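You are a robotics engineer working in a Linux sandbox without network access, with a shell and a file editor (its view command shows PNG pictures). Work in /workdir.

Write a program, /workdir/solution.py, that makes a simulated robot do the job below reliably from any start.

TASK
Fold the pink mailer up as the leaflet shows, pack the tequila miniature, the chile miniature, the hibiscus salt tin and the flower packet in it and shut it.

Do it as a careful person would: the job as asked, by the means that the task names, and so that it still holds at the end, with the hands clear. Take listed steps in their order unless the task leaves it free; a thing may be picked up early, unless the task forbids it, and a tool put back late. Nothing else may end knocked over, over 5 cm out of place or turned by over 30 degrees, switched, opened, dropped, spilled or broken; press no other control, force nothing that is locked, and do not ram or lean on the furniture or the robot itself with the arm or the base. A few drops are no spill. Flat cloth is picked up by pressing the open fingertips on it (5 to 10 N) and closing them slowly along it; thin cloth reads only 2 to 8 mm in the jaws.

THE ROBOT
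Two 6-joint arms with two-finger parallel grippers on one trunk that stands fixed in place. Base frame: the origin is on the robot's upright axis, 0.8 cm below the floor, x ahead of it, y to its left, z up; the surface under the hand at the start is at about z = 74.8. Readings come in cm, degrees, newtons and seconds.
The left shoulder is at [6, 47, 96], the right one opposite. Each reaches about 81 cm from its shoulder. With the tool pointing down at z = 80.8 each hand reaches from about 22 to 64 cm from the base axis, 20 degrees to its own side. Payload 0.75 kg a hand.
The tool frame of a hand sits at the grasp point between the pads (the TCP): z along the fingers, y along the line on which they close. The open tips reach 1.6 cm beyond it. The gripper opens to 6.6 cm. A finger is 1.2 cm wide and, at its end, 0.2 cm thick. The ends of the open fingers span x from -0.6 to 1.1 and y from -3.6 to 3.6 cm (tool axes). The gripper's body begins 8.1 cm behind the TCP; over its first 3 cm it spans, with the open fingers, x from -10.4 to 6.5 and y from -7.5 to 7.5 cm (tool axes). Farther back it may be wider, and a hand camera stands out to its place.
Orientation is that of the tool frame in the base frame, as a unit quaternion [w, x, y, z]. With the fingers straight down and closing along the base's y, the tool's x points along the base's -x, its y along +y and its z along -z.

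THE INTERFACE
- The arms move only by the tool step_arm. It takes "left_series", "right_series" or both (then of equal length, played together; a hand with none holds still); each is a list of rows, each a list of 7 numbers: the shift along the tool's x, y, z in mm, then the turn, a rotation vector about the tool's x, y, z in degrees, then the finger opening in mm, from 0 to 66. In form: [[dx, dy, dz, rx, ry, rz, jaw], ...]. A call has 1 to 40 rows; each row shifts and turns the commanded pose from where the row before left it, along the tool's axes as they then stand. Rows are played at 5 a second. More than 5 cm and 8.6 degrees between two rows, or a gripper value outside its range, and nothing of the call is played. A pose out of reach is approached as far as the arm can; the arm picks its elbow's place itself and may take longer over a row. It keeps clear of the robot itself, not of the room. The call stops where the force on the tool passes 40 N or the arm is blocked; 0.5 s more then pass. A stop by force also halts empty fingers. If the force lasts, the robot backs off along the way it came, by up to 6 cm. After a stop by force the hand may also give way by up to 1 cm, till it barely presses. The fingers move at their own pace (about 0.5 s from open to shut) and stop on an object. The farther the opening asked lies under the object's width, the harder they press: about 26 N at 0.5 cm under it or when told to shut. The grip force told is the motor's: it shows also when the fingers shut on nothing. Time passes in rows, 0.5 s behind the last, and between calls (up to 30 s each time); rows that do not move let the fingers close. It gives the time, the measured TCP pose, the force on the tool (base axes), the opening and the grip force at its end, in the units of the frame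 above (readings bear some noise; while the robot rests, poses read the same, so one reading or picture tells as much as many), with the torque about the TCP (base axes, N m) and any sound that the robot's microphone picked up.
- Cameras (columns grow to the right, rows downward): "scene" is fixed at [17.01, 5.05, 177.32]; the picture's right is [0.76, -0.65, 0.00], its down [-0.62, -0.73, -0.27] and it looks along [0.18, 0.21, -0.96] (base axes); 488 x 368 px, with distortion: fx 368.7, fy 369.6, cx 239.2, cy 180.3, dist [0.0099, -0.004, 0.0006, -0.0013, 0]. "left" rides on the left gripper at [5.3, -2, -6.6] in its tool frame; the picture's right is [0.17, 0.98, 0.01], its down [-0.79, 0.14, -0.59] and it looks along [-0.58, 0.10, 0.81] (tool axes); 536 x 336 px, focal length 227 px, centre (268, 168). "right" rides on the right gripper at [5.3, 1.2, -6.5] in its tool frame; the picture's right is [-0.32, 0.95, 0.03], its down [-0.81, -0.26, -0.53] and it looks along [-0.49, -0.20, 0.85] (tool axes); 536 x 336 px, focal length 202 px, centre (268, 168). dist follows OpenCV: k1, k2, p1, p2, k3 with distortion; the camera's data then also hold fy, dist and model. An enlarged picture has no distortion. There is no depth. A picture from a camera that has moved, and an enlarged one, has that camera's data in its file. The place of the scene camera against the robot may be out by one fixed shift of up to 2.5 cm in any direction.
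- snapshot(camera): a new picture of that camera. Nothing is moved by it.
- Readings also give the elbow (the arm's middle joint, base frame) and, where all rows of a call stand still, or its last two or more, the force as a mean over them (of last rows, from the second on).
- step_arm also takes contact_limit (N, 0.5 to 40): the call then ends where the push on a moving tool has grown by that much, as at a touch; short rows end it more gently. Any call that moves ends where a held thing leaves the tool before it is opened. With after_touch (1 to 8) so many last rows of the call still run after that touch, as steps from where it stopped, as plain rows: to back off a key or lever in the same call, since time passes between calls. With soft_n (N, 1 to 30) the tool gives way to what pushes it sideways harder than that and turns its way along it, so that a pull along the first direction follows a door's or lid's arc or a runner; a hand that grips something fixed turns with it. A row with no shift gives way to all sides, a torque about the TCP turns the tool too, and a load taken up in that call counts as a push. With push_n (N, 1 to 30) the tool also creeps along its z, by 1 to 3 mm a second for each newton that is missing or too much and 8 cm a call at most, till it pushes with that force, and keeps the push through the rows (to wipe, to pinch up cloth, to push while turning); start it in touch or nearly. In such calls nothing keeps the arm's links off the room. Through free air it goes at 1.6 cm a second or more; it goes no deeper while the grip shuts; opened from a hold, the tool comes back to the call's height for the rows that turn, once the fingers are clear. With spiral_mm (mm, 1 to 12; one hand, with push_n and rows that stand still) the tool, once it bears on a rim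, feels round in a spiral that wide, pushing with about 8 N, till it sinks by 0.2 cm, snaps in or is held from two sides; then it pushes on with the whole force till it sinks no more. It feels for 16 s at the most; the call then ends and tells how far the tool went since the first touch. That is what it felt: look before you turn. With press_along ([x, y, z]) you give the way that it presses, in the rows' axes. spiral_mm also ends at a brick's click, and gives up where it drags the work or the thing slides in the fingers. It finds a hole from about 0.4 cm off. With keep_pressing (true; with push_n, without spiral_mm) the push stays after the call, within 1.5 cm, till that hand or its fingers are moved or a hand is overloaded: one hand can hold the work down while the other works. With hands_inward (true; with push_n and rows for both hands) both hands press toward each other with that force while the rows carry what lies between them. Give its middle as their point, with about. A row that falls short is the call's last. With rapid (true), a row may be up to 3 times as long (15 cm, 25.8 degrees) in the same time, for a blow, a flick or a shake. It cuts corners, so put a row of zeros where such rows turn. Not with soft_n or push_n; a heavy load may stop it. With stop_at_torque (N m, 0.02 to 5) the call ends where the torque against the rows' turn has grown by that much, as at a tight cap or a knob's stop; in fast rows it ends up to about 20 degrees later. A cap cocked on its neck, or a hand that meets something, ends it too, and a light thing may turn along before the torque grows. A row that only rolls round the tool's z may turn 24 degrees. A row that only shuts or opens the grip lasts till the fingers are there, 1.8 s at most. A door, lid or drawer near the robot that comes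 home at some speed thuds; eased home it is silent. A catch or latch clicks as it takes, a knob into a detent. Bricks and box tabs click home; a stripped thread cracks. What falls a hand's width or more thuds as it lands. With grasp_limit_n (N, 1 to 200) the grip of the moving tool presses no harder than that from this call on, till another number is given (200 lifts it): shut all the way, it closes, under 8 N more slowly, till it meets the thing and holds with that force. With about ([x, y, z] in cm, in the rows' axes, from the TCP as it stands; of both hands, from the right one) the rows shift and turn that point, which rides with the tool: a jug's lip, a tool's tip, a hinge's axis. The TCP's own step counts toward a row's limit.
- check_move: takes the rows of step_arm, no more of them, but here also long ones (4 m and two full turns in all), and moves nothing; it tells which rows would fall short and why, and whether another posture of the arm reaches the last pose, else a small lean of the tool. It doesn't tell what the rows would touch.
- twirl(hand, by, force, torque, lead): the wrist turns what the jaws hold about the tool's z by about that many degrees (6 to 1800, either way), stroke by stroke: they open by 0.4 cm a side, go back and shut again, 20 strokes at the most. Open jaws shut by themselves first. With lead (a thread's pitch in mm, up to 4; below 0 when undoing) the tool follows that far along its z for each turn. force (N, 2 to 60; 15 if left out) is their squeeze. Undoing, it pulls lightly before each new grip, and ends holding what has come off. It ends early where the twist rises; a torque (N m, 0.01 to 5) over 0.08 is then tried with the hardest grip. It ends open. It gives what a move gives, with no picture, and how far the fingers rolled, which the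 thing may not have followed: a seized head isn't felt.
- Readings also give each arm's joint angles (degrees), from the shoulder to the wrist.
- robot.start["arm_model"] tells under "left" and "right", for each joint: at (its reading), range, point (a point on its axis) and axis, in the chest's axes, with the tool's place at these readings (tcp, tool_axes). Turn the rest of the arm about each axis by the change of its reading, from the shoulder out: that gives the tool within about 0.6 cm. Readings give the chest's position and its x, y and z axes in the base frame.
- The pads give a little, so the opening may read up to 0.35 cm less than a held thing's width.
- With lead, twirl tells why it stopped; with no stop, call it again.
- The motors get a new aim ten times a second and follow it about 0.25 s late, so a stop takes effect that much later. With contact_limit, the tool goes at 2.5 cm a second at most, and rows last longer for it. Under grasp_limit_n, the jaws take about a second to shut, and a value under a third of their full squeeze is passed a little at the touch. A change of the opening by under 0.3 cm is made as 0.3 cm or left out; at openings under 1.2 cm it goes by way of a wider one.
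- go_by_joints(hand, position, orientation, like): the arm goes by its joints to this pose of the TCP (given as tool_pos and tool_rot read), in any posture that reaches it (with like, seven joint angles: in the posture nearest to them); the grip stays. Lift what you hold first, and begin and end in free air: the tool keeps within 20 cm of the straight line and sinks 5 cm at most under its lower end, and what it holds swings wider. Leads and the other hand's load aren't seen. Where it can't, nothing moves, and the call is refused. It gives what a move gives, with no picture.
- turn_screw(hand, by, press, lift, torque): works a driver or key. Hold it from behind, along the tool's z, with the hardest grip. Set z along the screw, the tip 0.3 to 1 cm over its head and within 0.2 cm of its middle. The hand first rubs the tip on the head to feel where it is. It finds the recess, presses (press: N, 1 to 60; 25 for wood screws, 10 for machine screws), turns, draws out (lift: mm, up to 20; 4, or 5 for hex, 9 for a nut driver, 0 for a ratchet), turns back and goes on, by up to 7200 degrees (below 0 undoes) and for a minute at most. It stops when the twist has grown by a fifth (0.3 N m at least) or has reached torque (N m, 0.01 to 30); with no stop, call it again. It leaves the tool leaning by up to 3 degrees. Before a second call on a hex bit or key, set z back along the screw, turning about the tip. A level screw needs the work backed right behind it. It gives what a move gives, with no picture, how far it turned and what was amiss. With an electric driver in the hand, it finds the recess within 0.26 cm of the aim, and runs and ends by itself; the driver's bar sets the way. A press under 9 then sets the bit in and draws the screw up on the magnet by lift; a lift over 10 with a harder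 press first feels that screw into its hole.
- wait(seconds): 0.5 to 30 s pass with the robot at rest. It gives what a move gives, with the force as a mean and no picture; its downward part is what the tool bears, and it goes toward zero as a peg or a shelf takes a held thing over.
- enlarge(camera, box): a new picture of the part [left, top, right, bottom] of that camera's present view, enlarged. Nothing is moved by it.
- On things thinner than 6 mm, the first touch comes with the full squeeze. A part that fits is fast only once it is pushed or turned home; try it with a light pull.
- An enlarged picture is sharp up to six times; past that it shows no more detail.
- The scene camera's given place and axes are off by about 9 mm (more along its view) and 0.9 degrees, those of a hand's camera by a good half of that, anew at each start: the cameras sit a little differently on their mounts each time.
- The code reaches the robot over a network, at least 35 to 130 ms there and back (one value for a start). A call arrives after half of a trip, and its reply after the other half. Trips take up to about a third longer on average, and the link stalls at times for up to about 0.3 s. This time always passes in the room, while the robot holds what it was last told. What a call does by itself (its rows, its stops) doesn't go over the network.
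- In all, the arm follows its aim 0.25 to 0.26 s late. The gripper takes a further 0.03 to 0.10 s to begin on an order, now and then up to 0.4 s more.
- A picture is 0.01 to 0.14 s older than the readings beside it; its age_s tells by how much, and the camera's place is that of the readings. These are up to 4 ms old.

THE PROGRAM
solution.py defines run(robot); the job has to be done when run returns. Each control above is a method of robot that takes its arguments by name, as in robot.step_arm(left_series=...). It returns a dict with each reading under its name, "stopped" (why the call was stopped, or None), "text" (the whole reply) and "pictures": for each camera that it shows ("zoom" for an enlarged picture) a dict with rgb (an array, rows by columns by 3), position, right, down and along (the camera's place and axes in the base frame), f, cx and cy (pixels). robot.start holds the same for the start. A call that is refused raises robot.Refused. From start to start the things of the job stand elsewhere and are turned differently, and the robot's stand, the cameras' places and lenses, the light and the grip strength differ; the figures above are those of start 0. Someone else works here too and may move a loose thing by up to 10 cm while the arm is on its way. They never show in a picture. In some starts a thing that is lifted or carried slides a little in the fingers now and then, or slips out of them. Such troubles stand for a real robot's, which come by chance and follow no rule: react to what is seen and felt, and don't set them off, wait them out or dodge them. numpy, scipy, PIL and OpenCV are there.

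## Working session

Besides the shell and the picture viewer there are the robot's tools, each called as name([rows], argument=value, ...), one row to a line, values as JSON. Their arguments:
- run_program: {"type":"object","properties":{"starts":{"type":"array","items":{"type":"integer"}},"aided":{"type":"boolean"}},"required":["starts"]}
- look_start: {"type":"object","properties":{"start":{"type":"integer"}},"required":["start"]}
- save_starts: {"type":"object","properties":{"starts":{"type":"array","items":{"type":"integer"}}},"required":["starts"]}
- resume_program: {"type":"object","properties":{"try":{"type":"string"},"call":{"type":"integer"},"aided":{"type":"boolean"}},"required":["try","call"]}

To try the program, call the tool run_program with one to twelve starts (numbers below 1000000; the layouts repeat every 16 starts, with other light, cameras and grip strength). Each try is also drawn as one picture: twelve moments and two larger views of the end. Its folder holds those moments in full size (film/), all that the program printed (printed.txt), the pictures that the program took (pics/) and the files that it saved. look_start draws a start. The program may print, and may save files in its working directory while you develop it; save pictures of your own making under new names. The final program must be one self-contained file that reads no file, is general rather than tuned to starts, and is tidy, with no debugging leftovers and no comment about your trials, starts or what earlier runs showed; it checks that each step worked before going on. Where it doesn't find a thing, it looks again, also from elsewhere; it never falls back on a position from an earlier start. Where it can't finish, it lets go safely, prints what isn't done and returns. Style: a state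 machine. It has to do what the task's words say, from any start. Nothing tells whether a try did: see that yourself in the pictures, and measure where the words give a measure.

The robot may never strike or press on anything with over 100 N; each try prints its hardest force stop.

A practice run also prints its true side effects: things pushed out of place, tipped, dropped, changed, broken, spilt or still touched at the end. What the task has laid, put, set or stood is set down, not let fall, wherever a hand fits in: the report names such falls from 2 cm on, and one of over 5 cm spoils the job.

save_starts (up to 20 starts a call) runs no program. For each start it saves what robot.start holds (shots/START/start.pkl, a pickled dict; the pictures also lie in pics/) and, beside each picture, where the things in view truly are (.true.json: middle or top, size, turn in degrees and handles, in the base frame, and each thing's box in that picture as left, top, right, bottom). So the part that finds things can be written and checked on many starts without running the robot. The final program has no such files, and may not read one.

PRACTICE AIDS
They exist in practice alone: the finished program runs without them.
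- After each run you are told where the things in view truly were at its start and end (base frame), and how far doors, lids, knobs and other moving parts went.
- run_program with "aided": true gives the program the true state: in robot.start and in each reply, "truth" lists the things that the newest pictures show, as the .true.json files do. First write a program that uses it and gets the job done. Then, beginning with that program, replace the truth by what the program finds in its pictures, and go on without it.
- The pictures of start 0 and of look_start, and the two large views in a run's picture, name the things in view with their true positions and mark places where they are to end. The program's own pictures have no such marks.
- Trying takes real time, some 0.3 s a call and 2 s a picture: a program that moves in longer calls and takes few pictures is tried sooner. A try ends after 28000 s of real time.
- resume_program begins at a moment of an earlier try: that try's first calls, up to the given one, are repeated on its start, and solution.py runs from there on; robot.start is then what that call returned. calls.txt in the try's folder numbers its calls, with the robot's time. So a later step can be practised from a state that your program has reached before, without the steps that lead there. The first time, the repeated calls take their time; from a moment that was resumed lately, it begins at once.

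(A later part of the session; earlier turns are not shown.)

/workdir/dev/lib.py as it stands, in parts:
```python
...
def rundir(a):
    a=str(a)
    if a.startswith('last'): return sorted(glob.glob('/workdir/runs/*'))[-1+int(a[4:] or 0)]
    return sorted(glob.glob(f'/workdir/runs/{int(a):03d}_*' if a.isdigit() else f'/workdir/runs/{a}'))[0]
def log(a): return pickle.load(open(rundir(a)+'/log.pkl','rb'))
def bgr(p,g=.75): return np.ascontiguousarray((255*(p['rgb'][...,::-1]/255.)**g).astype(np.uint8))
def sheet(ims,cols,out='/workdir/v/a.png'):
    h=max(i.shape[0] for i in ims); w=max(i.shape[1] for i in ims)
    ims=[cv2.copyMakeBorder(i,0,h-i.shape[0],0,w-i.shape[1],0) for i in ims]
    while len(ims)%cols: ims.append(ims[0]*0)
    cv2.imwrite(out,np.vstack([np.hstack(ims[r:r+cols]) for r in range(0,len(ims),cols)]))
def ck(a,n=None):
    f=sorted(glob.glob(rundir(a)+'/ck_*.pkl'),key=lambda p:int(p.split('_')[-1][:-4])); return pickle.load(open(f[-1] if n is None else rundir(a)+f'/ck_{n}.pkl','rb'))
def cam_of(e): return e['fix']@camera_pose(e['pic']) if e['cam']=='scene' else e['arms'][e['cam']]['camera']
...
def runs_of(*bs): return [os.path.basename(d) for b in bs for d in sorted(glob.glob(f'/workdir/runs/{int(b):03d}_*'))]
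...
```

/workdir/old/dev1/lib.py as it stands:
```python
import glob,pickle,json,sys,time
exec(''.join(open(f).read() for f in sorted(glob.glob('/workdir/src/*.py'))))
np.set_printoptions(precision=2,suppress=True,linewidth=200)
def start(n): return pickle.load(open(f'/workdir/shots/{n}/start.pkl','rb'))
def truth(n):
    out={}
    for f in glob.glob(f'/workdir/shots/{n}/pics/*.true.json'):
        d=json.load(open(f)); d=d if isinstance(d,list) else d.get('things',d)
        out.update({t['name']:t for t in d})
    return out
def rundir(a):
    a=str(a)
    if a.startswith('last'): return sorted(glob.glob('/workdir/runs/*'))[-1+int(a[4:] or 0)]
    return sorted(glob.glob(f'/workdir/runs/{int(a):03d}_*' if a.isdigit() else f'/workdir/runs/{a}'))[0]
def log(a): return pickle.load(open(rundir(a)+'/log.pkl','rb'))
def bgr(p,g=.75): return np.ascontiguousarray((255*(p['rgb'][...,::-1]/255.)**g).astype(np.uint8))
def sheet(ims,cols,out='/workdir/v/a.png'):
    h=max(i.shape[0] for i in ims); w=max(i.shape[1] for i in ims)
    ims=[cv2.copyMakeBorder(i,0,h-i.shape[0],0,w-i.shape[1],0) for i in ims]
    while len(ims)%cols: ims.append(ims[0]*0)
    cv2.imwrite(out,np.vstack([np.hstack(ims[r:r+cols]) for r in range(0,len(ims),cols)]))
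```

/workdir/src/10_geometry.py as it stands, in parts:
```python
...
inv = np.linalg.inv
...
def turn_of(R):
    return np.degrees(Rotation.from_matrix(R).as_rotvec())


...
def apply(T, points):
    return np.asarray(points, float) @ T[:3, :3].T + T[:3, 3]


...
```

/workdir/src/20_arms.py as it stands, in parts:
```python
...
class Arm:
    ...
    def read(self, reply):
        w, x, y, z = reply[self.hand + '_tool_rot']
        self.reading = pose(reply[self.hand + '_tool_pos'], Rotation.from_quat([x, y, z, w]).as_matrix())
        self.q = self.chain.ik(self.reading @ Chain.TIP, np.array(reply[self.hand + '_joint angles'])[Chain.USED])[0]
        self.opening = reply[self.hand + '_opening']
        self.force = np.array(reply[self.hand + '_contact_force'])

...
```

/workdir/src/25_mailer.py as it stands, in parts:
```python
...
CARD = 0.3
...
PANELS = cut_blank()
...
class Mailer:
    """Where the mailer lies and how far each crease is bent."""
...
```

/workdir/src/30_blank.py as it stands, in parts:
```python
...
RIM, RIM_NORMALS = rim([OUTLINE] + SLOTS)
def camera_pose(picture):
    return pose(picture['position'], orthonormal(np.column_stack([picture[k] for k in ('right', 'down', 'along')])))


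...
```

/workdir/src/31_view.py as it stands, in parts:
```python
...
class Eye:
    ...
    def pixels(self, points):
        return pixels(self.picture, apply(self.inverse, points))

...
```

```bash
cd /workdir && for s in 34 43; do echo "#### $s"; sed -n '/=== raise_side/,$p' runs/078_start$s/out.txt | grep -vE "land|edge \[|seat" | head -32 | cut -c1-150; done; echo; grep -E "  wall|tilt|drag|click" runs/078_start3[268]/out.txt | cut -d/ -f2- | cut -c10-70
```

```text
#### 34
=== raise_side at call 305, 509s, cpu 43
  up [3.39 5.01] -0.65
[319] raise_edge: RWT=7 RIW=8 | [-0.2 -0.1 -0.9] 0.83 | err +0.04 +0.03 +0.2 RWT+8 RIW-8
[328] raise_side: ROW=33 RWT=18 RIW=28 | [-0.3  0.2  0.1] 0.82 | err -0.00 +0.05 +0.0 RWT+8 RIW-8
[333] raise_side: RFE=90 RBE=90 ROW=89 RWT=71 RIW=18 | [-0.1  0.  -0.2] 0.79 | err +0.03 -0.02 -0.0 RWT+20 RIW-22
=== roll_side at call 333, 562s, cpu 52
  wall 0.82 [10.15 -1.27  1.13]
  drag 0.9 [10.08 -1.17  0.41]
   >> 341 stopped in row 5 (right hand): the held thing left the tool; the commanded pose is now the measured one
  wall 0.82 [10.   -1.33  1.07]
  drag 0.9 [10.02 -1.4   0.36]
   >> 348 stopped in row 5 (right hand): the held thing left the tool; the commanded pose is now the measured one
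  wall 0.82 [ 9.99 -1.43  0.93]
  drag 0.9 [10.03 -1.42  0.48]
   >> 355 stopped in row 5 (right hand): the held thing left the tool; the commanded pose is now the measured one
  wall 0.82 [10.03 -1.47  1.06]
  drag 0.9 [10.02 -1.42  0.45]
  wall 0.82 [ 9.88 -1.3   0.96]
  drag 0.9 [ 9.9  -1.29  0.57]
   >> 368 stopped in row 5 (right hand): the held thing left the tool; the commanded pose is now the measured one
  wall 0.82 [ 9.96 -1.31  1.05]
  drag 0.9 [ 9.95 -1.31  0.53]
   >> 375 stopped in row 5 (right hand): the held thing left the tool; the commanded pose is now the measured one
  wall 0.82 [10.01 -1.46  1.  ]
  drag 0.9 [10.03 -1.42  0.57]
   >> 382 stopped in row 5 (right hand): the held thing left the tool; the commanded pose is now the measured one
  wall 0.82 [10.03 -1.28  1.22]
  drag 0.9 [10.1  -1.28  0.55]
[392] roll_side: FW=87 BW=91 RWT=80 RIW=99 | [ 0.5 -0.8  0.2] 0.77 | err -0.03 +0.01 +0.2 ROW+38 RWT+46 RIW+26
[401] roll_side: RWT=83 RIW=141 | [0.1 0.  0.2] 0.77 | err +0.03 +0.01 +0.1 ROW+43 RWT+49 RIW+69
  clicks 0 13.6
=== front_ear at call 401, 655s, cpu 55
#### 43
=== raise_side at call 287, 516s, cpu 56
  up [3.35 4.89] -0.73
[299] raise_edge: RWT=7 RIW=8 | [-0.7  0.1 -1. ] 0.80 | err -0.02 +0.04 -0.0 RWT+8 RIW-9
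[307] raise_side: ROW=36 RWT=19 RIW=27 | [0.1 0.1 0.7] 0.80 | err -0.05 +0.02 +0.1 RWT+9 RIW-8
[312] raise_side: RFE=90 RBE=90 ROW=89 RWT=72 RIW=18 | [ 0.1 -0.1  0.1] 0.76 | err -0.03 +0.03 -0.1 RWT+19 RIW-22
=== roll_side at call 312, 564s, cpu 64
  wall 0.83 [ 9.87 -1.23  1.11]
  drag 0.9 [ 9.97 -1.16  0.49]
   >> 320 stopped in row 5 (right hand): the held thing left the tool; the commanded pose is now the measured one
  wall 0.83 [ 9.9  -1.2   0.98]
  drag 0.93 [ 9.89 -1.18  0.24]
  wall 0.83 [ 9.82 -1.34  0.94]
  drag 0.9 [ 9.83 -1.31  0.62]
  wall 0.83 [ 9.81 -1.28  1.04]
  drag 0.93 [ 9.82 -1.25  0.39]
   >> 339 stopped in row 5 (right hand): the held thing left the tool; the commanded pose is now the measured one
  wall 0.83 [ 9.84 -1.44  0.78]
  drag 0.86 [ 9.84 -1.45  0.73]
   >> 346 stopped in row 5 (right hand): the held thing left the tool; the commanded pose is now the measured one
  wall 0.83 [ 9.88 -1.32  1.08]
  drag 0.9 [ 9.92 -1.28  0.25]
  wall 0.83 [ 9.87 -1.39  0.95]
  drag 0.9 [ 9.9  -1.34  0.35]
  wall 0.83 [ 9.9  -1.38  0.96]
  drag 0.93 [ 9.92 -1.31  0.44]
[368] roll_side: FW=85 BW=91 RWT=80 RIW=99 | [ 0.4 -0.8 -0.4] 0.71 | err -0.02 +0.01 +0.1 ROW+37 RWT+43 RIW+27
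[376] roll_side: RWT=83 RIW=144 | [0.  0.1 0.3] 0.79 | err +0.01 +0.04 +0.1 ROW+39 RWT+46 RIW+72
  clicks 0 13.79
=== front_ear at call 376, 650s, cpu 66
  pinch 2.5
TROUBLE front_ear the right hand has missed the card
[389] recover: FW=86 LFE=-9 RFE=90 | [-0.3  0.3  0.1] 0.75 | err +0.04 -0.03 +0.1 

32/out.txt:  wall 0.83 [ 9.88 -0.9   1.79]
32/out.txt:   >> 367 heard: click, click
32/out.txt:  drag 0.94 [ 9.88 -0.98  0.75]
32/out.txt:  clicks 2 9.38
32/out.txt:  wall 0.83 [ 9.63 -1.2   1.86]
32/out.txt:   >> 442 heard: click, click
32/out.txt:  drag 0.94 [ 9.66 -1.29  0.93]
32/out.txt:  clicks 2 9.1
36/out.txt:  wall 2.27 [ 9.27 -1.34  1.72]
36/out.txt:  tilt 0.85 [ 9.88 -1.4   1.84]
36/out.txt:   >> 313 heard: click, click
36/out.txt:  drag 0.94 [ 9.86 -1.33  0.58]
36/out.txt:  clicks 2 9.96
36/out.txt:  wall 0.85 [ 9.72 -1.19  1.73]
36/out.txt:   >> 383 heard: click, click
36/out.txt:  drag 0.87 [ 9.7  -1.17  1.51]
36/out.txt:  clicks 2 9.29
38/out.txt:  wall 0.81 [ 9.68 -0.85  1.87]
38/out.txt:   >> 336 heard: click, click
38/out.txt:  drag 0.93 [ 9.75 -1.04  0.56]
38/out.txt:  clicks 2 10.27
38/out.txt:  wall 0.81 [ 9.63 -1.07  1.79]
38/out.txt:   >> 423 heard: click, click
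38/out.txt:  drag 0.93 [ 9.68 -1.18  0.81]
38/out.txt:  clicks 2 9.06
```

```bash
cd /workdir && echo "### 46"; sed -n '/=== place/,/=== lift_lid/p' runs/078_start46/out.txt | cut -c1-130 | grep -v "^\[.*place"; sed -n '/=== pack/,$p' runs/078_start46/out.txt | cut -c1-170 | head -75
```

```text
### 46
=== place at call 98, 159s, cpu 14
slot (-9.2, 3.1, 0, 0, 90, -90, 0) (24, np.float64(0.985867161888579))
  tap 0.0 [-9.17  3.28 -0.12]
[113] haul:  | [ 0.1 -0.1 -0.5] 0.78 | err +0.18 -0.06 +0.2 
  hauled 0.0 [-8.99  3.3  -0.16]
[117] haul:  | [ 0.  -0.1 -0.3] 0.73 | err +0.12 -0.12 +0.3 
  hauled 0.0 [-9.04  3.35 -0.17]
[121] haul:  | [ 0.4 -0.2 -0.3] 0.73 | err +0.31 -0.07 +0.0 
  hauled 0.0 [-8.84  3.33 -0.13]
  hold 4 -3 [87.25288419254667, 42, 0] 4.6
   >> 130 stopped in row 11 (left hand): the force on the tool passed its limit at 40 N (the readings are from after the stop); th
TROUBLE place stopped in row 11 (left hand): the force on the tool passed its limit at 40 N (the readings are from after the stop)
[137] recover:  | [ 0.  -0.1  0.4] 0.59 | err +0.31 -0.12 +0.2 
[141] recover:  | [ 0.1 -0.1  0.3] 0.56 | err +0.37 -0.25 +0.5 
=== lift_lid at call 143, 222s, cpu 17
=== pack at call 448, 764s, cpu 94
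pack tequila miniature [ 44.57 -18.38  15.  ] 2.36
  confirm teq 0.76 [0. 0. 0.]
  confirm teq 0.76 [ 0.  -0.1  0. ]
  grasp tequila miniature 3.88
  confirm teq 0.7 [ 0.  -0.1  0. ]
   >> 460 stopped in row 39 (right hand): the held thing left the tool; the commanded pose is now the measured one
TROUBLE pack stopped in row 39 (right hand): the held thing left the tool; the commanded pose is now the measured one
[470] recover:  | [-0.9  0.  -3.1] 0.68 | err -0.01 +0.03 +0.2 TF+7
[475] recover:  | [-0.   0.  -0.3] 0.76 | err -0.04 +0.05 +0.0 TF+7
changed 0
locate [('teq', 0.66, array([33.3, -5.4]))]
locate [('teq', 0.65, array([33.3, -5.4]))]
pack tequila miniature [ 33.35  -5.43 167.  ] -1.84
aside tequila miniature [ 33.35  -5.43 167.  ] -0.46
  rake 2.91 [35.85 -9.76]
  confirm teq 0.73 [0. 0. 9.]
  confirm teq 0.74 [ 0.5 -0.5 -0. ]
=== pack at call 525, 887s, cpu 106
pack tequila miniature [ 35.47  -9.16 167.  ] 2.71
  confirm teq 0.72 [ 0. -0. -6.]
  confirm teq 0.71 [ 0.1  0.  -0. ]
  grasp tequila miniature 3.96
  confirm teq 0.72 [ 0.   0.1 -0. ]
  down 3.96 [-0.2  -0.17  0.04 -0.26  0.17 -0.06]
[542] pack:  | [ 0.1 -0.1  0.1] 0.69 | err +0.09 +0.02 -0.0 TF+7
=== pack at call 542, 911s, cpu 107
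pack chile miniature [ 54.86 -15.46 120.  ] 2.85
  confirm chi 0.81 [-0.1  0.   0. ]
  confirm chi 0.79 [0.1 0.  0. ]
  grasp chile miniature 3.88
  confirm chi 0.77 [-0.1  0.1  0. ]
TROUBLE pack the right hand cannot reach [ 55.4 -15.5  75. ]
[558] recover:  | [-0.4 -0.7  0.2] 0.56 | err -0.33 -0.71 +0.2 TF+6
[562] recover:  | [ 0.4  0.7 -0.1] 0.77 | err -0.02 +0.00 +0.4 
pack chile miniature [ 54.83 -15.6  120.  ] 2.85
  confirm chi 0.81 [0.1 0.  0. ]
  confirm chi 0.79 [0. 0. 0.]
  grasp chile miniature 3.88
  confirm chi 0.77 [-0.1  0.2  0. ]
  down 3.88 [-0.1   0.1  -0.04  0.22  0.2  -0.01]
[585] pack:  | [0.  0.  0.2] 0.69 | err +0.07 +0.02 +0.2 
=== pack at call 585, 967s, cpu 110
pack hibiscus salt tin [52.  41.1  0. ] 2.93
  confirm hib 0.78 [-0.1 -0.1  0. ]
  confirm hib 0.73 [-0.1  0.   0. ]
  grasp hibiscus salt tin 4.92
  confirm hib 0.64 [0.  0.1 0. ]
  down 4.88 [-0.28  0.17 -0.09  0.43  0.4  -0.3 ]
[606] pack:  | [-0.1  0.  -0.3] 0.80 | err -0.04 +0.03 +0.1 
=== pack at call 606, 1000s, cpu 111
pack flower packet [  33.27   49.32 -175.  ] 2.45
  confirm flo 0.82 [ 0.2 -0.1 -2. ]
  confirm flo 0.79 [ 0.  -0.1  2. ]
  grasp flower packet 4.56
  confirm flo 0.79 [ 0.  0. -2.]
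  down 4.6 [ 0.3   0.03  0.25 -0.02 -0.85 -0.32]
[627] pack:  | [ 0.  0. -0.] 0.79 | err -0.04 +0.04 +0.1 
=== pack at call 627, 1041s, cpu 116
[631] pack:  | [-0.   0.1 -0.3] 0.78 | err -0.02 +0.09 -0.2 
=== wings at call 631, 1045s, cpu 116
  wings [0.16, 0.16]
[638] wings:  | [ 0.  -0.  -0.1] 0.62 | err +0.06 +0.02 -0.1 
  wings [0.2, 0.16]
[642] wings: LID=48 LLW=89 RLW=90 | [-0.2  0.2 -0.5] 0.64 | err +0.03 -0.07 +0.3 LID+53
=== tuck at call 642, 1061s, cpu 117
[649] tuck:  | [ 0.1  0.  -0.2] 0.62 | err +0.07 -0.01 +0.1 
  pinch 0.16
[663] tuck: LID=63 TF=5 | [-0.  -0.1  0.5] 0.61 | err -0.01 -0.07 +0.9 
[672] hold_hinge:  | [ 0.1 -0.3  1.7] 0.47 | err +0.17 -0.33 +2.3 
[679] tuck: LID=58 TF=53 | [ 0.1 -0.1 -2.1] 0.37 | err +0.12 -0.44 +3.0 TF+50
=== lead_in at call 679, 1118s, cpu 125
[688] lead_in: LID=75 TF=88 | [-0.  -0.  -0.1] 0.57 | err +0.15 -0.45 +3.0 TF-14
TROUBLE lead_in the tuck flap is not behind the front wall
[695] recover: LID=75 TF=85 | [-0.   0.  -0.5] 0.62 | err +0.15 -0.37 +2.4 TF-17
```

```bash
cd /workdir && sed -n '/^\[695\]/,$p' runs/078_start46/out.txt | cut -c1-150 | head -12; echo "### 38"; sed -n '/=== wings/,$p' runs/078_start38/out.txt | cut -c1-130 | head -24; echo; for s in 32 36 39 41 44 45 47; do grep -hE "wings: LID|lead_in: |tuck: LID=5" runs/078_start$s/out.txt | cut -c1-110 | sed "s/^/$s /"; done; cat dev/t21.py
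```

```text
[695] recover: LID=75 TF=85 | [-0.   0.  -0.5] 0.62 | err +0.15 -0.37 +2.4 TF-17
[699] recover: LID=75 TF=86 | [ 0.1 -0.1  0.8] 0.63 | err +0.26 -0.46 +3.2 TF-16
=== wings at call 699, 1157s, cpu 133
=== tuck at call 699, 1157s, cpu 133
[702] tuck:  | [ 0. -0. -0.] 0.63 | err +0.27 -0.47 +3.2 TF-16
  pinch 0.0
TROUBLE tuck the left hand has missed the card
[715] recover: LID=62 TF=75 | [ 2.3  0.5 11.3] 0.42 | err +0.12 -0.02 -0.1 LID-11 TF-27
[719] recover: LID=76 TF=77 | [ 0.1 -0.1  0.7] 0.61 | err +0.22 -0.13 +0.5 LID+3 TF-25
=== tuck at call 719, 1184s, cpu 140
[722] tuck:  | [ 0.  -0.   0.2] 0.60 | err +0.27 -0.14 +0.7 TF-24
  pinch 0.0
### 38
=== wings at call 540, 904s, cpu 77
  wings [0.19, 0.19]
[547] wings:  | [0.1 0.  0.5] 0.76 | err +0.02 +0.07 -0.0 
  wings [0.19, 0.19]
[551] wings: LID=48 LLW=91 RLW=90 | [-0.   0.4 -0.3] 0.63 | err -0.08 -0.08 +0.0 LID+56
=== tuck at call 551, 922s, cpu 77
[558] tuck:  | [ 0.1  0.1 -0.3] 0.62 | err +0.02 +0.01 -0.5 
  pinch 0.19
[572] tuck: LID=63 TF=6 | [-0.2  0.   0.8] 0.63 | err -0.19 +0.02 +0.6 
[579] hold_hinge:  | [ 0.  -0.  -0.5] 0.62 | err -0.16 -0.00 +0.3 
[586] tuck: LID=48 TF=53 | [ 0.2  0.2 -6.6] 0.59 | err -0.17 +0.11 +0.2 TF+49
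=== lead_in at call 586, 979s, cpu 82
[595] lead_in: LID=59 TF=75 | [ 0.1 -0.1 -0.2] 0.80 | err -0.05 +0.01 +0.0 
TROUBLE lead_in the tuck flap is not behind the front wall
[602] recover: LID=52 TF=71 | [ 0.   0.  -0.1] 0.75 | err -0.04 +0.02 -0.1 
[606] recover: LID=52 TF=72 | [ 0.  -0.   0.4] 0.69 | err -0.00 +0.01 +0.3 
=== wings at call 606, 1017s, cpu 90
=== tuck at call 606, 1017s, cpu 90
[609] tuck:  | [ 0. -0.  0.] 0.70 | err +0.00 +0.00 +0.3 
  pinch 0.19
[619] tuck: LID=63 TF=6 | [-0.2  0.1  0. ] 0.68 | err -0.30 +0.08 +0.2 
[626] tuck: LID=50 TF=47 | [ 0.   0.3 -3.5] 0.57 | err -0.11 +0.07 +0.1 TF+40
=== lead_in at call 626, 1054s, cpu 93
[635] lead_in: LID=57 TF=75 | [ 0.  -0.1 -0.2] 0.81 | err -0.03 -0.00 +0.1 

32 [565] wings: LID=47 LLW=90 RLW=90 | [-0.1  0.2 -0.6] 0.73 | err -0.00 -0.03 +0.1 LID+54
32 [601] tuck: LID=55 TF=55 | [ 0.1  0.1 -4.9] 0.65 | err -0.09 -0.02 +0.2 TF+53
32 [610] lead_in: LID=72 TF=105 | [ 0.1 -0.  -0.1] 0.76 | err +0.03 -0.03 +0.2 TF+4
36 [508] wings: LID=47 LLW=89 RLW=91 | [ 0.1  0.2 -0.2] 0.73 | err +0.10 +0.07 -0.0 LID+54
36 [545] tuck: LID=57 TF=53 | [ 0.1  0.3 -4.1] 0.70 | err +0.11 +0.12 +0.1 TF+52
36 [554] lead_in: LID=73 TF=103 | [ 0.  -0.1 -0.1] 0.71 | err +0.14 +0.08 +0.1 
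39 [539] wings: LID=47 LLW=90 RLW=90 | [0.  0.3 0.4] 0.65 | err +0.02 -0.13 -0.5 LID+52
39 [585] lead_in: LID=67 TF=105 | [-0.1 -0.1 -0. ] 0.72 | err +0.02 -0.09 -0.1 
41 [573] wings: LID=48 LLW=90 RLW=90 | [-0.   0.2  0.9] 0.66 | err -0.11 +0.08 -0.2 LID+55
41 [607] tuck: LID=55 TF=54 | [ 0.1  0.  -3.8] 0.68 | err -0.13 +0.07 +0.3 TF+51
41 [617] lead_in: LID=72 TF=102 | [-0.  -0.  -0.1] 0.77 | err -0.16 +0.03 +0.2 
44 [568] wings: LID=47 LLW=90 RLW=90 | [-0.2  0.2 -0.8] 0.67 | err +0.10 +0.02 -0.3 LID+52
44 [614] lead_in: LID=69 TF=103 | [-0.  -0.1  0.1] 0.68 | err +0.15 +0.04 -0.2 
45 [515] wings: LID=47 LLW=90 RLW=90 | [ 0.1  0.4 -0.4] 0.47 | err +0.08 +0.01 +0.1 LID+53
45 [559] lead_in: LID=67 TF=101 | [ 0. -0.  0.] 0.70 | err +0.08 -0.06 +0.0 
47 [600] wings: LID=48 LLW=90 RLW=90 | [0.1 0.1 0.1] 0.66 | err +0.06 +0.11 -0.3 LID+54
47 [638] tuck: LID=58 TF=52 | [ 0.1  0.3 -3.2] 0.66 | err +0.10 +0.08 +0.0 TF+51
47 [647] lead_in: LID=75 TF=101 | [-0.1 -0.1 -0.2] 0.77 | err +0.11 +0.09 +0.2 
# t21.py run:call[:t|f|n] … overlays (true, logged fit, new fit)
exec(open('/workdir/dev/trk2.py').read())
ims=[]
for a in sys.argv[1:]:
    r,n,*k=a.split(':'); d=at_call(r,int(n)); V=views_of(d)
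    for c in (k[0] if k else 'n'):
        box=solve(d,V)[0] if c=='n' else Mailer(*d['true' if c=='t' else 'fit']); ims+=show(V,box,f"{d['label']} {c} "+fmt(err(d,box)))
        print(a,c,fmt(err(d,box)),[round(float(x),2) for x in fit_mailer(V,box,np.minimum(lee(d),.5),Mailer(*d['prior']).state,lee(d))[:2]],[round(float(v.cover(box))) for v in V])
sheet(ims,3)
```

```bash
cd /workdir && export OMP_NUM_THREADS=1 && python3 dev/t21.py 078_start46:672:f 078_start46:688:ft 078_start38:595:f && python3 - <<'E'
exec(open('/workdir/dev/lib.py').read())
for r,a,b in (('078_start46',660,700),('078_start38',570,600)):
  for e in log(r):
    n=int(e['tag'].split('#')[1])
    if a<n<b and 'pink mailer' in e['truth']: t=e['truth']['pink mailer']; print(n,e['cam'],t['centre'],t['yaw'],t['tilt'],{k:v['now'] for k,v in e['truth'].items() if k in('lid','tuck flap','back wall','left lid wing','right lid wing')})
E
```

```text
078_start46:672:f f +0.17 -0.33 +2.3  (0.00) [148.25, 0.48] [42, 61, 249]
078_start46:688:ft f +0.15 -0.45 +3.0 TF-14 (0.00) [302.3, 0.57] [41, 383, 280]
078_start46:688:ft t +0.00 +0.00 +0.0  (0.00) [303.69, 0.51] [37, 397, 283]
078_start38:595:f f -0.05 +0.01 +0.0  (0.00) [394.99, 0.79] [55, 564, 254]
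661 scene [36.9, 7.9, 74.2] -97.0 0 {'tuck flap': 2.9, 'left lid wing': 88.3, 'lid': 63.1, 'right lid wing': 88.3}
662 left [36.9, 7.9, 74.2] -97.0 0 {'tuck flap': 2.9, 'left lid wing': 88.3, 'lid': 63.1, 'right lid wing': 88.3}
663 right [36.9, 7.9, 74.2] -97.0 0 {'tuck flap': 2.9, 'left lid wing': 88.3, 'lid': 63.1, 'right lid wing': 88.3}
670 scene [36.9, 7.9, 74.2] -97.0 0 {'lid': 63.5, 'back wall': 91.3, 'right lid wing': 88.3, 'tuck flap': 2.4, 'left lid wing': 88.3}
671 left [36.9, 7.9, 74.2] -97.0 0 {'lid': 63.5, 'back wall': 91.3, 'right lid wing': 88.3, 'tuck flap': 2.3, 'left lid wing': 88.3}
672 right [36.9, 7.9, 74.2] -97.0 0 {'lid': 63.5, 'back wall': 91.3, 'right lid wing': 88.3, 'tuck flap': 2.3, 'left lid wing': 88.3}
677 scene [37.0, 7.7, 74.2] -100.0 0 {'lid': 56.5, 'back wall': 91.3, 'right lid wing': 88.1, 'left lid wing': 88.1}
678 left [37.0, 7.7, 74.2] -100.0 0 {'lid': 56.5, 'back wall': 91.3, 'right lid wing': 88.1, 'left lid wing': 88.1}
679 right [37.0, 7.7, 74.2] -100.0 0 {'lid': 56.5, 'back wall': 91.3, 'right lid wing': 88.1, 'left lid wing': 88.1}
686 scene [37.0, 7.7, 74.2] -100.0 0 {'tuck flap': 102.0, 'back wall': 91.3, 'lid': 72.5, 'right lid wing': 88.5, 'left lid wing': 88.5}
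687 left [37.0, 7.7, 74.2] -100.0 0 {'tuck flap': 102.0, 'back wall': 91.3, 'lid': 72.5, 'right lid wing': 88.5, 'left lid wing': 88.5}
688 right [37.0, 7.7, 74.2] -100.0 0 {'tuck flap': 102.0, 'back wall': 91.3, 'lid': 72.5, 'right lid wing': 88.5, 'left lid wing': 88.5}
693 scene [36.9, 7.8, 74.2] -100.0 0 {'back wall': 91.3, 'lid': 72.5, 'right lid wing': 88.5, 'tuck flap': 102.0, 'left lid wing': 88.5}
694 left [36.9, 7.8, 74.2] -100.0 0 {'back wall': 91.3, 'lid': 72.5, 'right lid wing': 88.5, 'tuck flap': 102.0, 'left lid wing': 88.5}
695 right [36.9, 7.8, 74.2] -100.0 0 {'back wall': 91.3, 'lid': 72.5, 'right lid wing': 88.5, 'tuck flap': 102.0, 'left lid wing': 88.5}
697 scene [36.9, 7.8, 74.2] -100.0 0 {'back wall': 91.3, 'lid': 72.5, 'right lid wing': 88.5, 'tuck flap': 102.1, 'left lid wing': 88.5}
698 left [36.9, 7.8, 74.2] -100.0 0 {'back wall': 91.3, 'lid': 72.5, 'right lid wing': 88.5, 'tuck flap': 102.1, 'left lid wing': 88.5}
699 right [36.9, 7.8, 74.2] -100.0 0 {'back wall': 91.3, 'lid': 72.5, 'right lid wing': 88.5, 'tuck flap': 102.1, 'left lid wing': 88.5}
571 left [36.9, 6.6, 74.7] -90.0 0 {'tuck flap': 4.7, 'left lid wing': 88.3, 'lid': 61.6, 'right lid wing': 88.3}
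572 right [36.9, 6.6, 74.7] -90.0 0 {'tuck flap': 4.7, 'left lid wing': 88.3, 'lid': 61.6, 'right lid wing': 88.3}
577 scene [36.9, 6.6, 74.7] -90.0 0 {'lid': 61.9, 'back wall': 91.3, 'right lid wing': 88.3, 'tuck flap': 4.3, 'left lid wing': 88.3}
578 left [36.9, 6.6, 74.7] -90.0 0 {'lid': 61.9, 'back wall': 91.3, 'right lid wing': 88.3, 'tuck flap': 4.3, 'left lid wing': 88.3}
579 right [36.9, 6.6, 74.7] -90.0 0 {'lid': 61.9, 'back wall': 91.3, 'right lid wing': 88.3, 'tuck flap': 4.3, 'left lid wing': 88.3}
584 scene [37.0, 6.5, 74.7] -96.0 0 {'back wall': 91.3, 'lid': 46.9, 'right lid wing': 87.9, 'left lid wing': 87.9}
585 left [37.0, 6.5, 74.7] -96.0 0 {'back wall': 91.3, 'lid': 46.9, 'right lid wing': 87.9, 'left lid wing': 87.9}
586 right [37.0, 6.5, 74.7] -96.0 0 {'back wall': 91.3, 'lid': 46.9, 'right lid wing': 87.9, 'left lid wing': 87.9}
593 scene [37.0, 6.5, 74.7] -96.0 0 {'tuck flap': 74.2, 'back wall': 91.3, 'lid': 58.1, 'right lid wing': 88.2, 'left lid wing': 88.2}
594 left [37.0, 6.5, 74.7] -96.0 0 {'tuck flap': 74.2, 'back wall': 91.3, 'lid': 58.1, 'right lid wing': 88.2, 'left lid wing': 88.2}
595 right [37.0, 6.5, 74.7] -96.0 0 {'tuck flap': 74.2, 'back wall': 91.3, 'lid': 58.1, 'right lid wing': 88.2, 'left lid wing': 88.2}
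```

View /workdir/v/a.png

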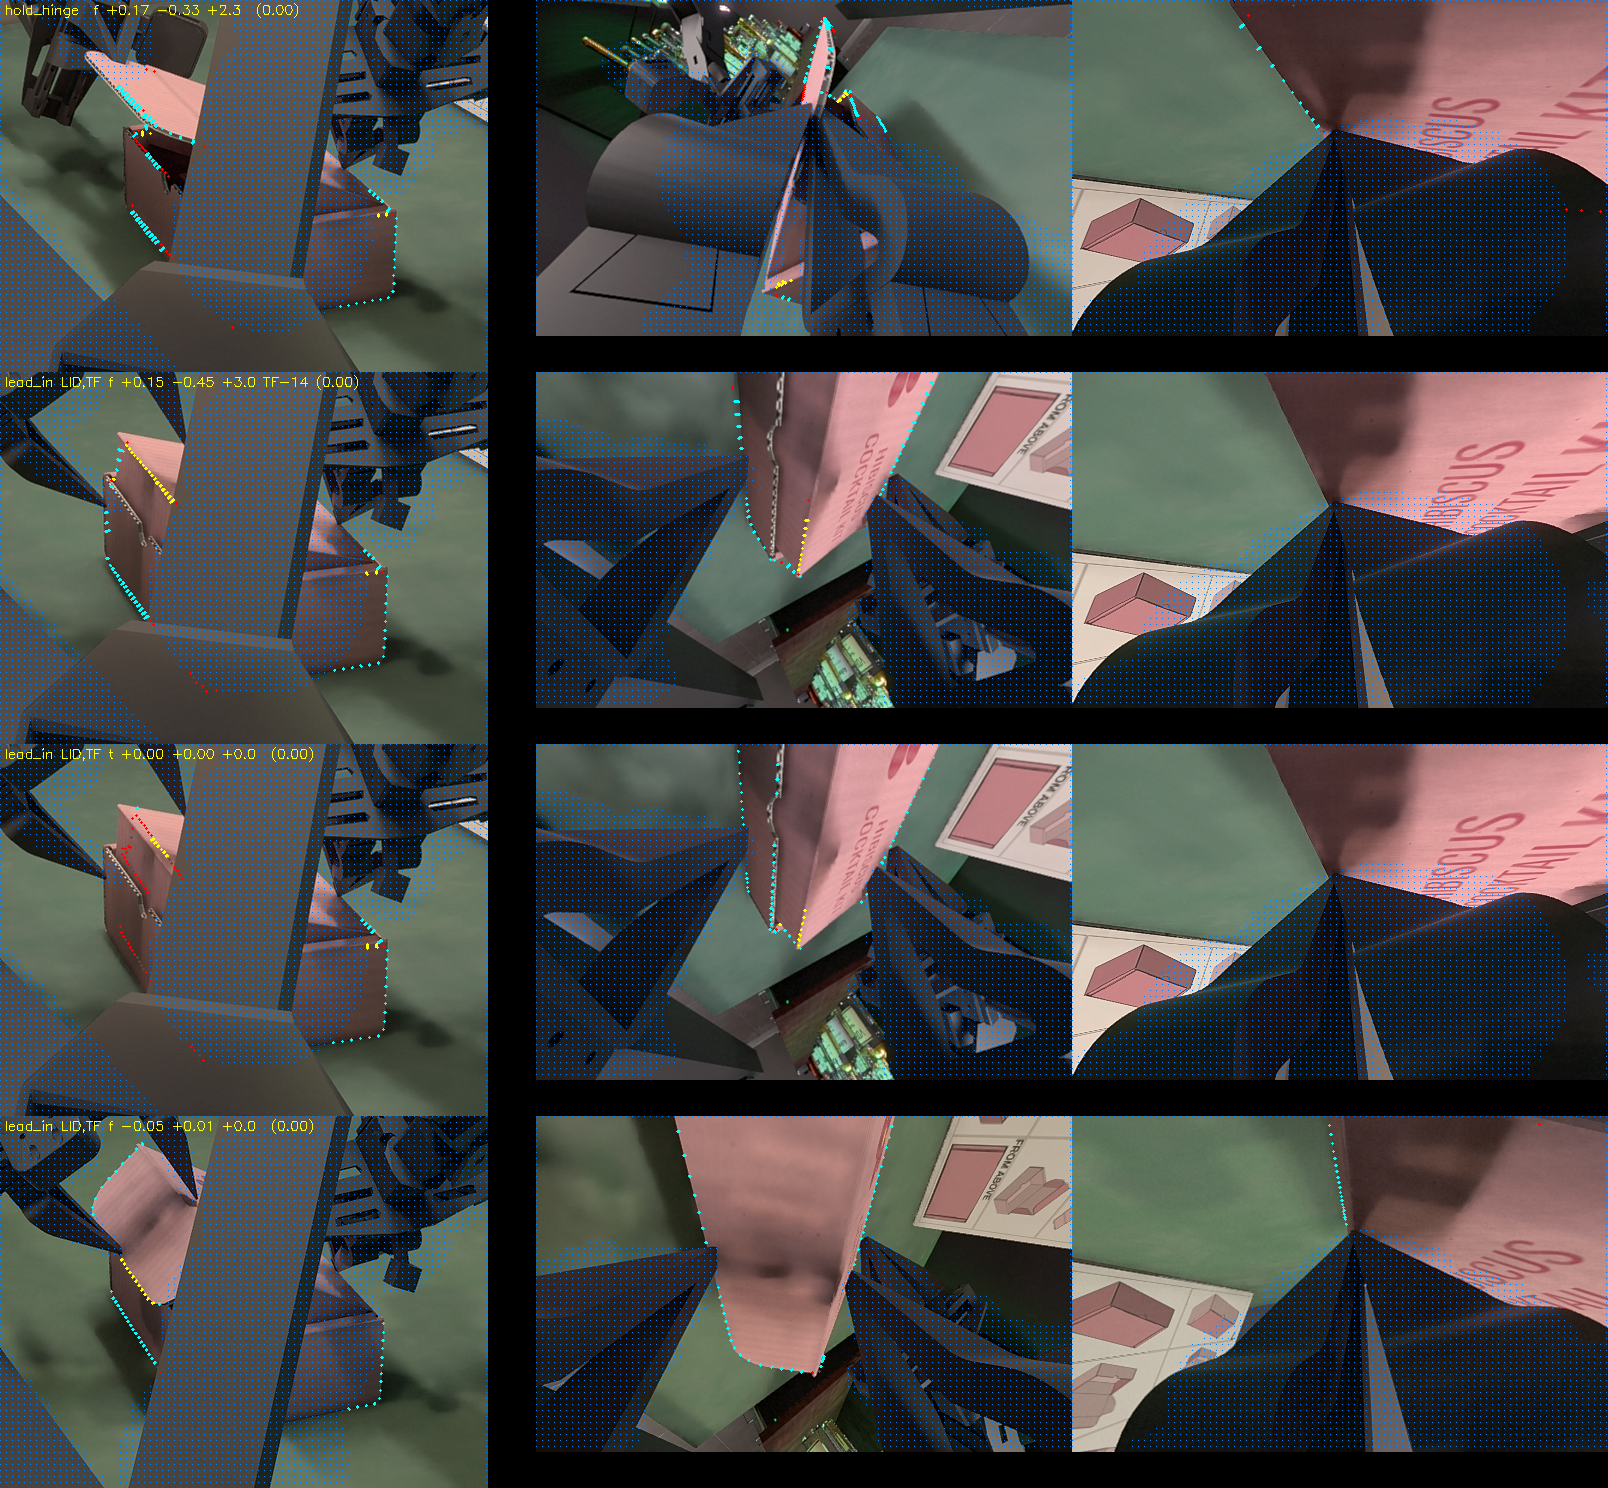

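```bash
cd /workdir && export OMP_NUM_THREADS=1 && cat > dev/t25.py <<'E'
# t25.py run cam calls… : all panel outlines of the true mailer on the pictures of one camera
exec(open('/workdir/dev/lib.py').read())
r,cam=sys.argv[1:3]; ims=[]
for e in log(r):
    n=int(e['tag'].split('#')[1])
    if e['cam']==cam and any(0<=int(c)-n<3 for c in sys.argv[3:]) and 'true' in e:
        box=Mailer(*e['true']); im=bgr(e['pic']); C=inv(cam_of(e))
        for name,p in PANELS.items():
            at=pixels(e['pic'],apply(C@box.frames[name],np.c_[p.corners,np.full(len(p.corners),-CARD)]))
            cv2.polylines(im,[np.round(at*8).astype(np.int32)],True,(255,255,0),1,cv2.LINE_AA,3)
        cv2.putText(im,str(n),(4,14),0,.5,(0,255,255)); ims.append(im); print(n,{k:v for k,v in e['pic'].items() if k!='rgb'})
sheet(ims,3)
E
python3 dev/t25.py 078_start46 scene 631 663 699
```

```text
629 {'position': array([-15.52, -88.18, 126.16]), 'right': array([ 0.89, -0.46,  0.  ]), 'down': array([-0.16, -0.3 , -0.94]), 'along': array([ 0.43,  0.83, -0.34]), 'f': 1252.7, 'cx': 212.8, 'cy': 154.4, 'age_s': 0.022}
661 {'position': array([-15.52, -88.18, 126.16]), 'right': array([ 0.89, -0.46,  0.  ]), 'down': array([-0.16, -0.3 , -0.94]), 'along': array([ 0.43,  0.83, -0.34]), 'f': 1746.4, 'cx': 236.9, 'cy': 72.3, 'age_s': 0.025}
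697 {'position': array([-15.52, -88.18, 126.16]), 'right': array([ 0.89, -0.46,  0.  ]), 'down': array([-0.16, -0.3 , -0.94]), 'along': array([ 0.43,  0.83, -0.34]), 'f': 1966.0, 'cx': 222.2, 'cy': 30.4, 'age_s': 0.039}
```

View /workdir/v/a.png

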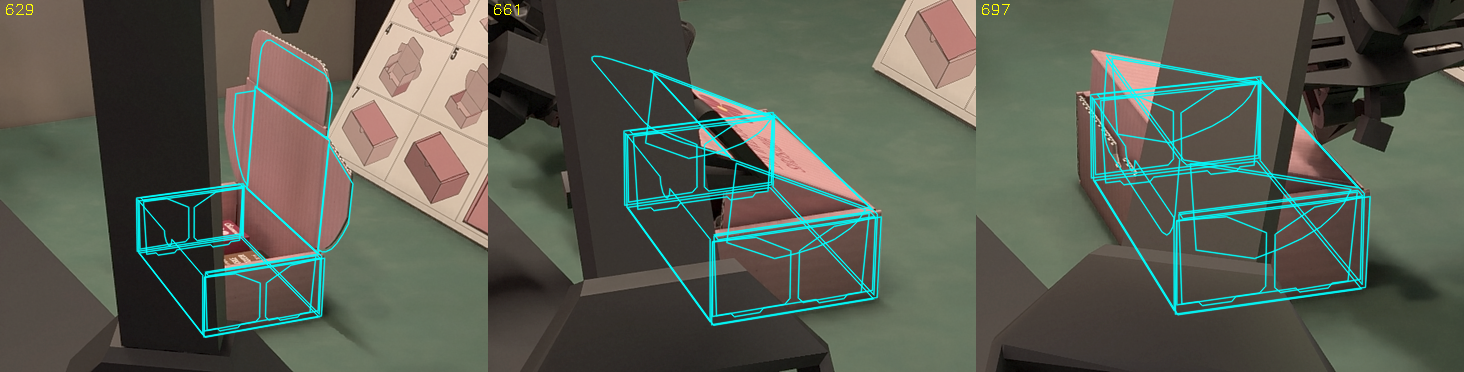

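```bash
cd /workdir && export OMP_NUM_THREADS=1 && sed -n '/^def smooth/,$p' src/30_blank.py && python3 - <<'E'
exec(open('/workdir/dev/lib.py').read())
for r in runs_of(76,78):
    d,arms,st,_=ck(r); C=camera_pose(st['pictures']['scene']); F=d['scene_fix']@C
    print(r,C[:3,3].round(),'shift',(F-C)[:3,3].round(1),'turn',turn_of(d['scene_fix'][:3,:3]).round(1))
E
```

```text
def smooth(picture, sigma=0.7):
    return cv2.GaussianBlur(picture['rgb'].astype(np.float32), (0, 0), sigma)


def search_blank(picture, camera, level, near=None):
    """Rough pose of the flat blank: its outline matched against the picture laid flat on the table."""
    image = smooth(picture, 1.2)
    redness = (image[..., 0] - image[..., 1]) / (image[..., 0] + image[..., 1] + 10)
    evidence = ((redness > 0.11) & (image[..., 0] > 75)).astype(np.float32) - ((redness < 0.02) & (image[..., 1] > 35))
    centre, reach, yaws = vec(40, 15), 60, np.arange(0, 360, 4)
    if near is not None:
        centre, reach, yaws = near[:2, 3], 32 + 14, heading(near[:3, 0]) + np.arange(-24, 25, 3)
    ticks = np.arange(-reach, reach + 1.0)
    grid = np.stack([*np.meshgrid(ticks + centre[0], ticks + centre[1]), np.full((len(ticks),) * 2, level)], -1)
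    plan = sample(evidence, pixels(picture, apply(inv(camera), grid)))
    best = (-np.inf, None)
    for yaw in yaws:
        shape = np.zeros((65, 65), np.float32)
        cv2.fillPoly(shape, [np.round((OUTLINE @ rot(Z * yaw)[:2, :2].T + 32) * 16).astype(np.int32)], 1, shift=4)
        shape = 2 * shape - cv2.dilate(shape, np.ones((9, 9)))
        _, score, _, at = cv2.minMaxLoc(cv2.matchTemplate(plan, shape, cv2.TM_CCORR))
        if score > best[0]:
            best = (score, flat_pose(*(centre + at + 32 - reach), level, yaw))
    return best[1]


def fit_blank(picture, T, reaches=(20, 12, 7, 4, 3)):
    """Refine T, the flat blank's pose in the camera's frame, on its rim.

    Gives the pose, how many rim points agree with it, and the information matrix of the pose."""
    image = smooth(picture)
    red, green = image[..., 0] - image[..., 1], image[..., 1].copy()
    size = vec(*red.shape[::-1])
    for reach in reaches:
        at = pixels(picture, apply(T, RIM))
        along = pixels(picture, apply(T, RIM + 0.05 * np.cross(Z, RIM_NORMALS))) - at
        out = pixels(picture, apply(T, RIM + 0.05 * RIM_NORMALS)) - at
        normal = along[:, ::-1] * [1, -1] / (norm(along, axis=1)[:, None] + 1e-9)
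        normal *= np.sign((normal * out).sum(1))[:, None]
        ticks = np.arange(-reach - 3, reach + 3.1, 0.5)
        probes = at[:, None] + ticks[None, :, None] * normal[:, None]
        r, g = sample(red, probes), sample(green, probes)
        ticks, drop = ticks[6:-6], np.maximum(r[:, 4:-8] - r[:, 8:-4], 0)
        inside = ((probes[:, 6:-6] > 4) & (probes[:, 6:-6] < size - 5)).all(-1)
        strength = drop * (r[:, 12:] < 8) * (r[:, :-12] > 20) * (g[:, 12:] > 30) * inside
        peak = np.argmax(strength * np.exp(-0.5 * (ticks / reach) ** 2), 1)
        seen = (strength[np.arange(len(peak)), peak] > 10) & (apply(T, RIM)[:, 2] > 3)
        if seen.sum() < 25:
            return T, 0, np.zeros((6, 6))
        window = np.clip(peak[:, None] + np.arange(-3, 4), 0, len(ticks) - 1)
        weight = np.take_along_axis(drop, window, 1) ** 2 + 1e-9
        found = (at + normal * ((weight * ticks[window]).sum(1) / weight.sum(1))[:, None])[seen]

        def misses(x):
            return np.r_[((pixels(picture, apply(T @ twist(x), RIM[seen])) - found) * normal[seen]).sum(1), 0.03 * x]

        fit = least_squares(misses, np.zeros(6), loss='cauchy', f_scale=max(0.5, reach / 6), max_nfev=15)
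        T = T @ twist(fit.x)
    return T, int((abs(fit.fun[:-6]) < 0.5).sum()), fit.jac.T @ fit.jac


def viewpoints(arm, picture, blank, count, clear):
    """Varied postures from which the hand's camera sees much of the blank's rim."""
    rng, options = np.random.default_rng(1), []
    rows, columns = picture['rgb'].shape[:2]
    for _ in range(1500):
        p = vec(rng.uniform(28, 44), rng.uniform(0, 32) if arm.side < 0 else rng.uniform(-14, 14), blank[2, 3] + rng.uniform(7, 20))
        R = rot(Z * heading(p - arm.shoulder)) @ rot(X * rng.uniform(-35, 35)) @ rot(Y * rng.uniform(-40, 15)) @ DOWN @ rot(Z * rng.uniform(-160, 160))
        at = pixels(picture, apply(inv(pose(p, R) @ arm.mount) @ blank, RIM))
        if ((at > 10) & (at < [columns - 10, rows / 2])).all(1).sum() > 95:
            q = arm.solve(pose(p, R))
            if q is not None and q[4] > 20 and q[2] > 25 and abs(q[3]) < 65 and abs(q[5]) < 165 and clear(q):
                options.append(q)
                if len(options) == 80:
                    break
    if len(options) < count:
        raise Trouble('the %s hand cannot look at the mailer' % arm.hand)
    options = np.array(options)
    scaled = options / options.std(0)
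    chosen = [int(np.argmin(options[:, 5]))]
    while len(chosen) < count:
        chosen.append(int(np.argmax(norm(scaled[:, None] - scaled[chosen], axis=2).min(1))))
    return sorted(options[chosen], key=lambda q: q[5])


def weight_of(information):
    floor = np.diag(vec(0.04, 0.04, 0.04, 0.05, 0.05, 0.05) ** 2)
    return np.linalg.cholesky(inv(inv(information + 1e-6 * np.eye(6)) + floor)).T


def calibrate_camera(picture, camera, blank):
    """The correction of a fixed camera's given pose; camera is a rough guess of its true one."""
    seen, _, information = fit_blank(picture, inv(camera) @ blank)
    given, W = camera_pose(picture), weight_of(information)
    fit = least_squares(lambda x: np.r_[W @ untwist(inv(given @ twist(x) @ seen) @ blank), x / [1.5, 1.5, 2, 0.6, 0.6, 0.6]], np.zeros(6))
    return given @ twist(fit.x) @ inv(given)


def calibrate_arms(arms, views, blank):
    """Joint offsets, camera mounts and the blank's pose from views (arm, q, picture, pose seen, information)."""
    weights = [weight_of(view[-1]) for view in views]
    spread = np.r_[np.tile([1.5, 0.6, 0.6, 3.5, 1.5, 3.5, 0.4, 0.4, 0.6, 0.3, 0.3, 0.3], 2), 5, 5, 2, 10]

    def misses(x):
        for arm, part in zip(arms, (x[:12], x[12:24])):
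            arm.offset, arm.mount_error = part[:6].copy(), part[6:].copy()
        B = blank @ flat_pose(*x[24:])
        return np.concatenate([W @ untwist(inv(arm.camera(picture, q) @ seen) @ B)
                               for (arm, q, picture, seen, _), W in zip(views, weights)] + [x / spread])

    before = [arm.offset for arm in arms]
    start = np.concatenate([np.r_[arm.offset, arm.mount_error] for arm in arms] + [np.zeros(4)])
    fit = least_squares(misses, start, loss='soft_l1', f_scale=2, x_scale=spread, max_nfev=25)
    worst = abs(misses(fit.x)[:-28]).reshape(-1, 6).max(1)
    for arm, offset in zip(arms, before):
        arm.goal = arm.goal + arm.offset - offset
    return blank @ flat_pose(*fit.x[24:]), worst
076_start0 [ 17.   5. 177.] shift [1.1 1.6 0. ] turn [0.3 0.6 0.3]
076_start1 [ 11.  25. 171.] shift [-3.  -0.3 -0.1] turn [-1.   0.5  0.8]
076_start10 [ 18.  23. 181.] shift [ 0.8 -1.9  0.7] turn [-0.7 -0.4  0.7]
076_start13 [-17. -40. 119.] shift [-0.4  1.6  0.1] turn [0.3 0.  2. ]
076_start14 [ 16. -64. 114.] shift [ 0.9 -3.9  0.1] turn [-0.3 -0.8 -0.3]
076_start2 [ 16. -63. 106.] shift [-1.1  0.2 -0. ] turn [-0.5  0.4  0.3]
076_start3 [-21. -43. 110.] shift [ 0.2  1.  -1. ] turn [-0.1 -0.1 -1.2]
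076_start5 [-24. -43. 113.] shift [-0.3  2.6  0.1] turn [-0.6  0.4 -0.7]
076_start7 [ 16. -61. 118.] shift [ 0.3 -2.1  1.2] turn [ 0.1  0.1 -0.9]
076_start8 [-23. -43. 114.] shift [ 0.7 -1.4  0.2] turn [-0.   0.1  0.7]
078_start32 [ 18. -70. 114.] shift [-0.3  0.3 -0.5] turn [ 0.1 -0.1  1.2]
078_start33 [ -25. -113.  149.] shift [-7.6 -2.1  4.9] turn [-1.2 -0.1 -0.8]
078_start34 [ 12.  -8. 167.] shift [0.4 1.3 0.7] turn [ 0.6 -1.1 -0.3]
078_start36 [ 14.  -2. 178.] shift [-0.2  0.9  1.1] turn [0.2 0.3 0.6]
078_start38 [ -8. -82. 134.] shift [-2.2 -1.8  0.5] turn [ 0.4  0.1 -0.1]
078_start39 [ 10.   5. 173.] shift [-0.9  0.8 -0.4] turn [ 0.   0.7 -0.5]
078_start41 [ 16. -62. 109.] shift [-0.3 -1.3 -0.4] turn [-0.1  1.1 -1.4]
078_start43 [ -6.  -1. 195.] shift [ 0.8 -2.3  0.5] turn [-0.3 -0.1  0.5]
078_start44 [  5.   6. 169.] shift [1.4 0.3 1.1] turn [-0.7 -1.   0.4]
078_start45 [-25. -34. 115.] shift [1.1 0.9 0.2] turn [-0.1 -0.1  0.1]
078_start46 [-16. -88. 126.] shift [-1.8 -6.2  5. ] turn [-1.  -0.3  0.6]
078_start47 [ 13. -63. 112.] shift [ 0.8  2.6 -1.3] turn [-0.3 -0.3 -0.1]
```

```bash
cd /workdir && export OMP_NUM_THREADS=1 && cat > dev/t26.py <<'E'
exec(open('/workdir/dev/lib.py').read())
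ims=[]
for r in sys.argv[1:]:
    n=min(int(p.split('_')[-1][:-4]) for p in glob.glob(rundir(r)+'/ck_*')); d=ck(r,n)[0]; L=[e for e in log(r) if e['cam']=='scene']; e=L[1]
    im=bgr(e['pic']); at=pixels(e['pic'],apply(inv(d['scene_fix']@camera_pose(e['pic']))@d['box'][0],RIM))
    for p in at: cv2.circle(im,tuple(np.round(p*8).astype(int)),6,(255,255,0),-1,cv2.LINE_AA,3)
    ims.append(im[60:310])
sheet(ims,3)
E
python3 dev/t26.py 078_start46 078_start33 076_start14
```

```text
(no output)
```

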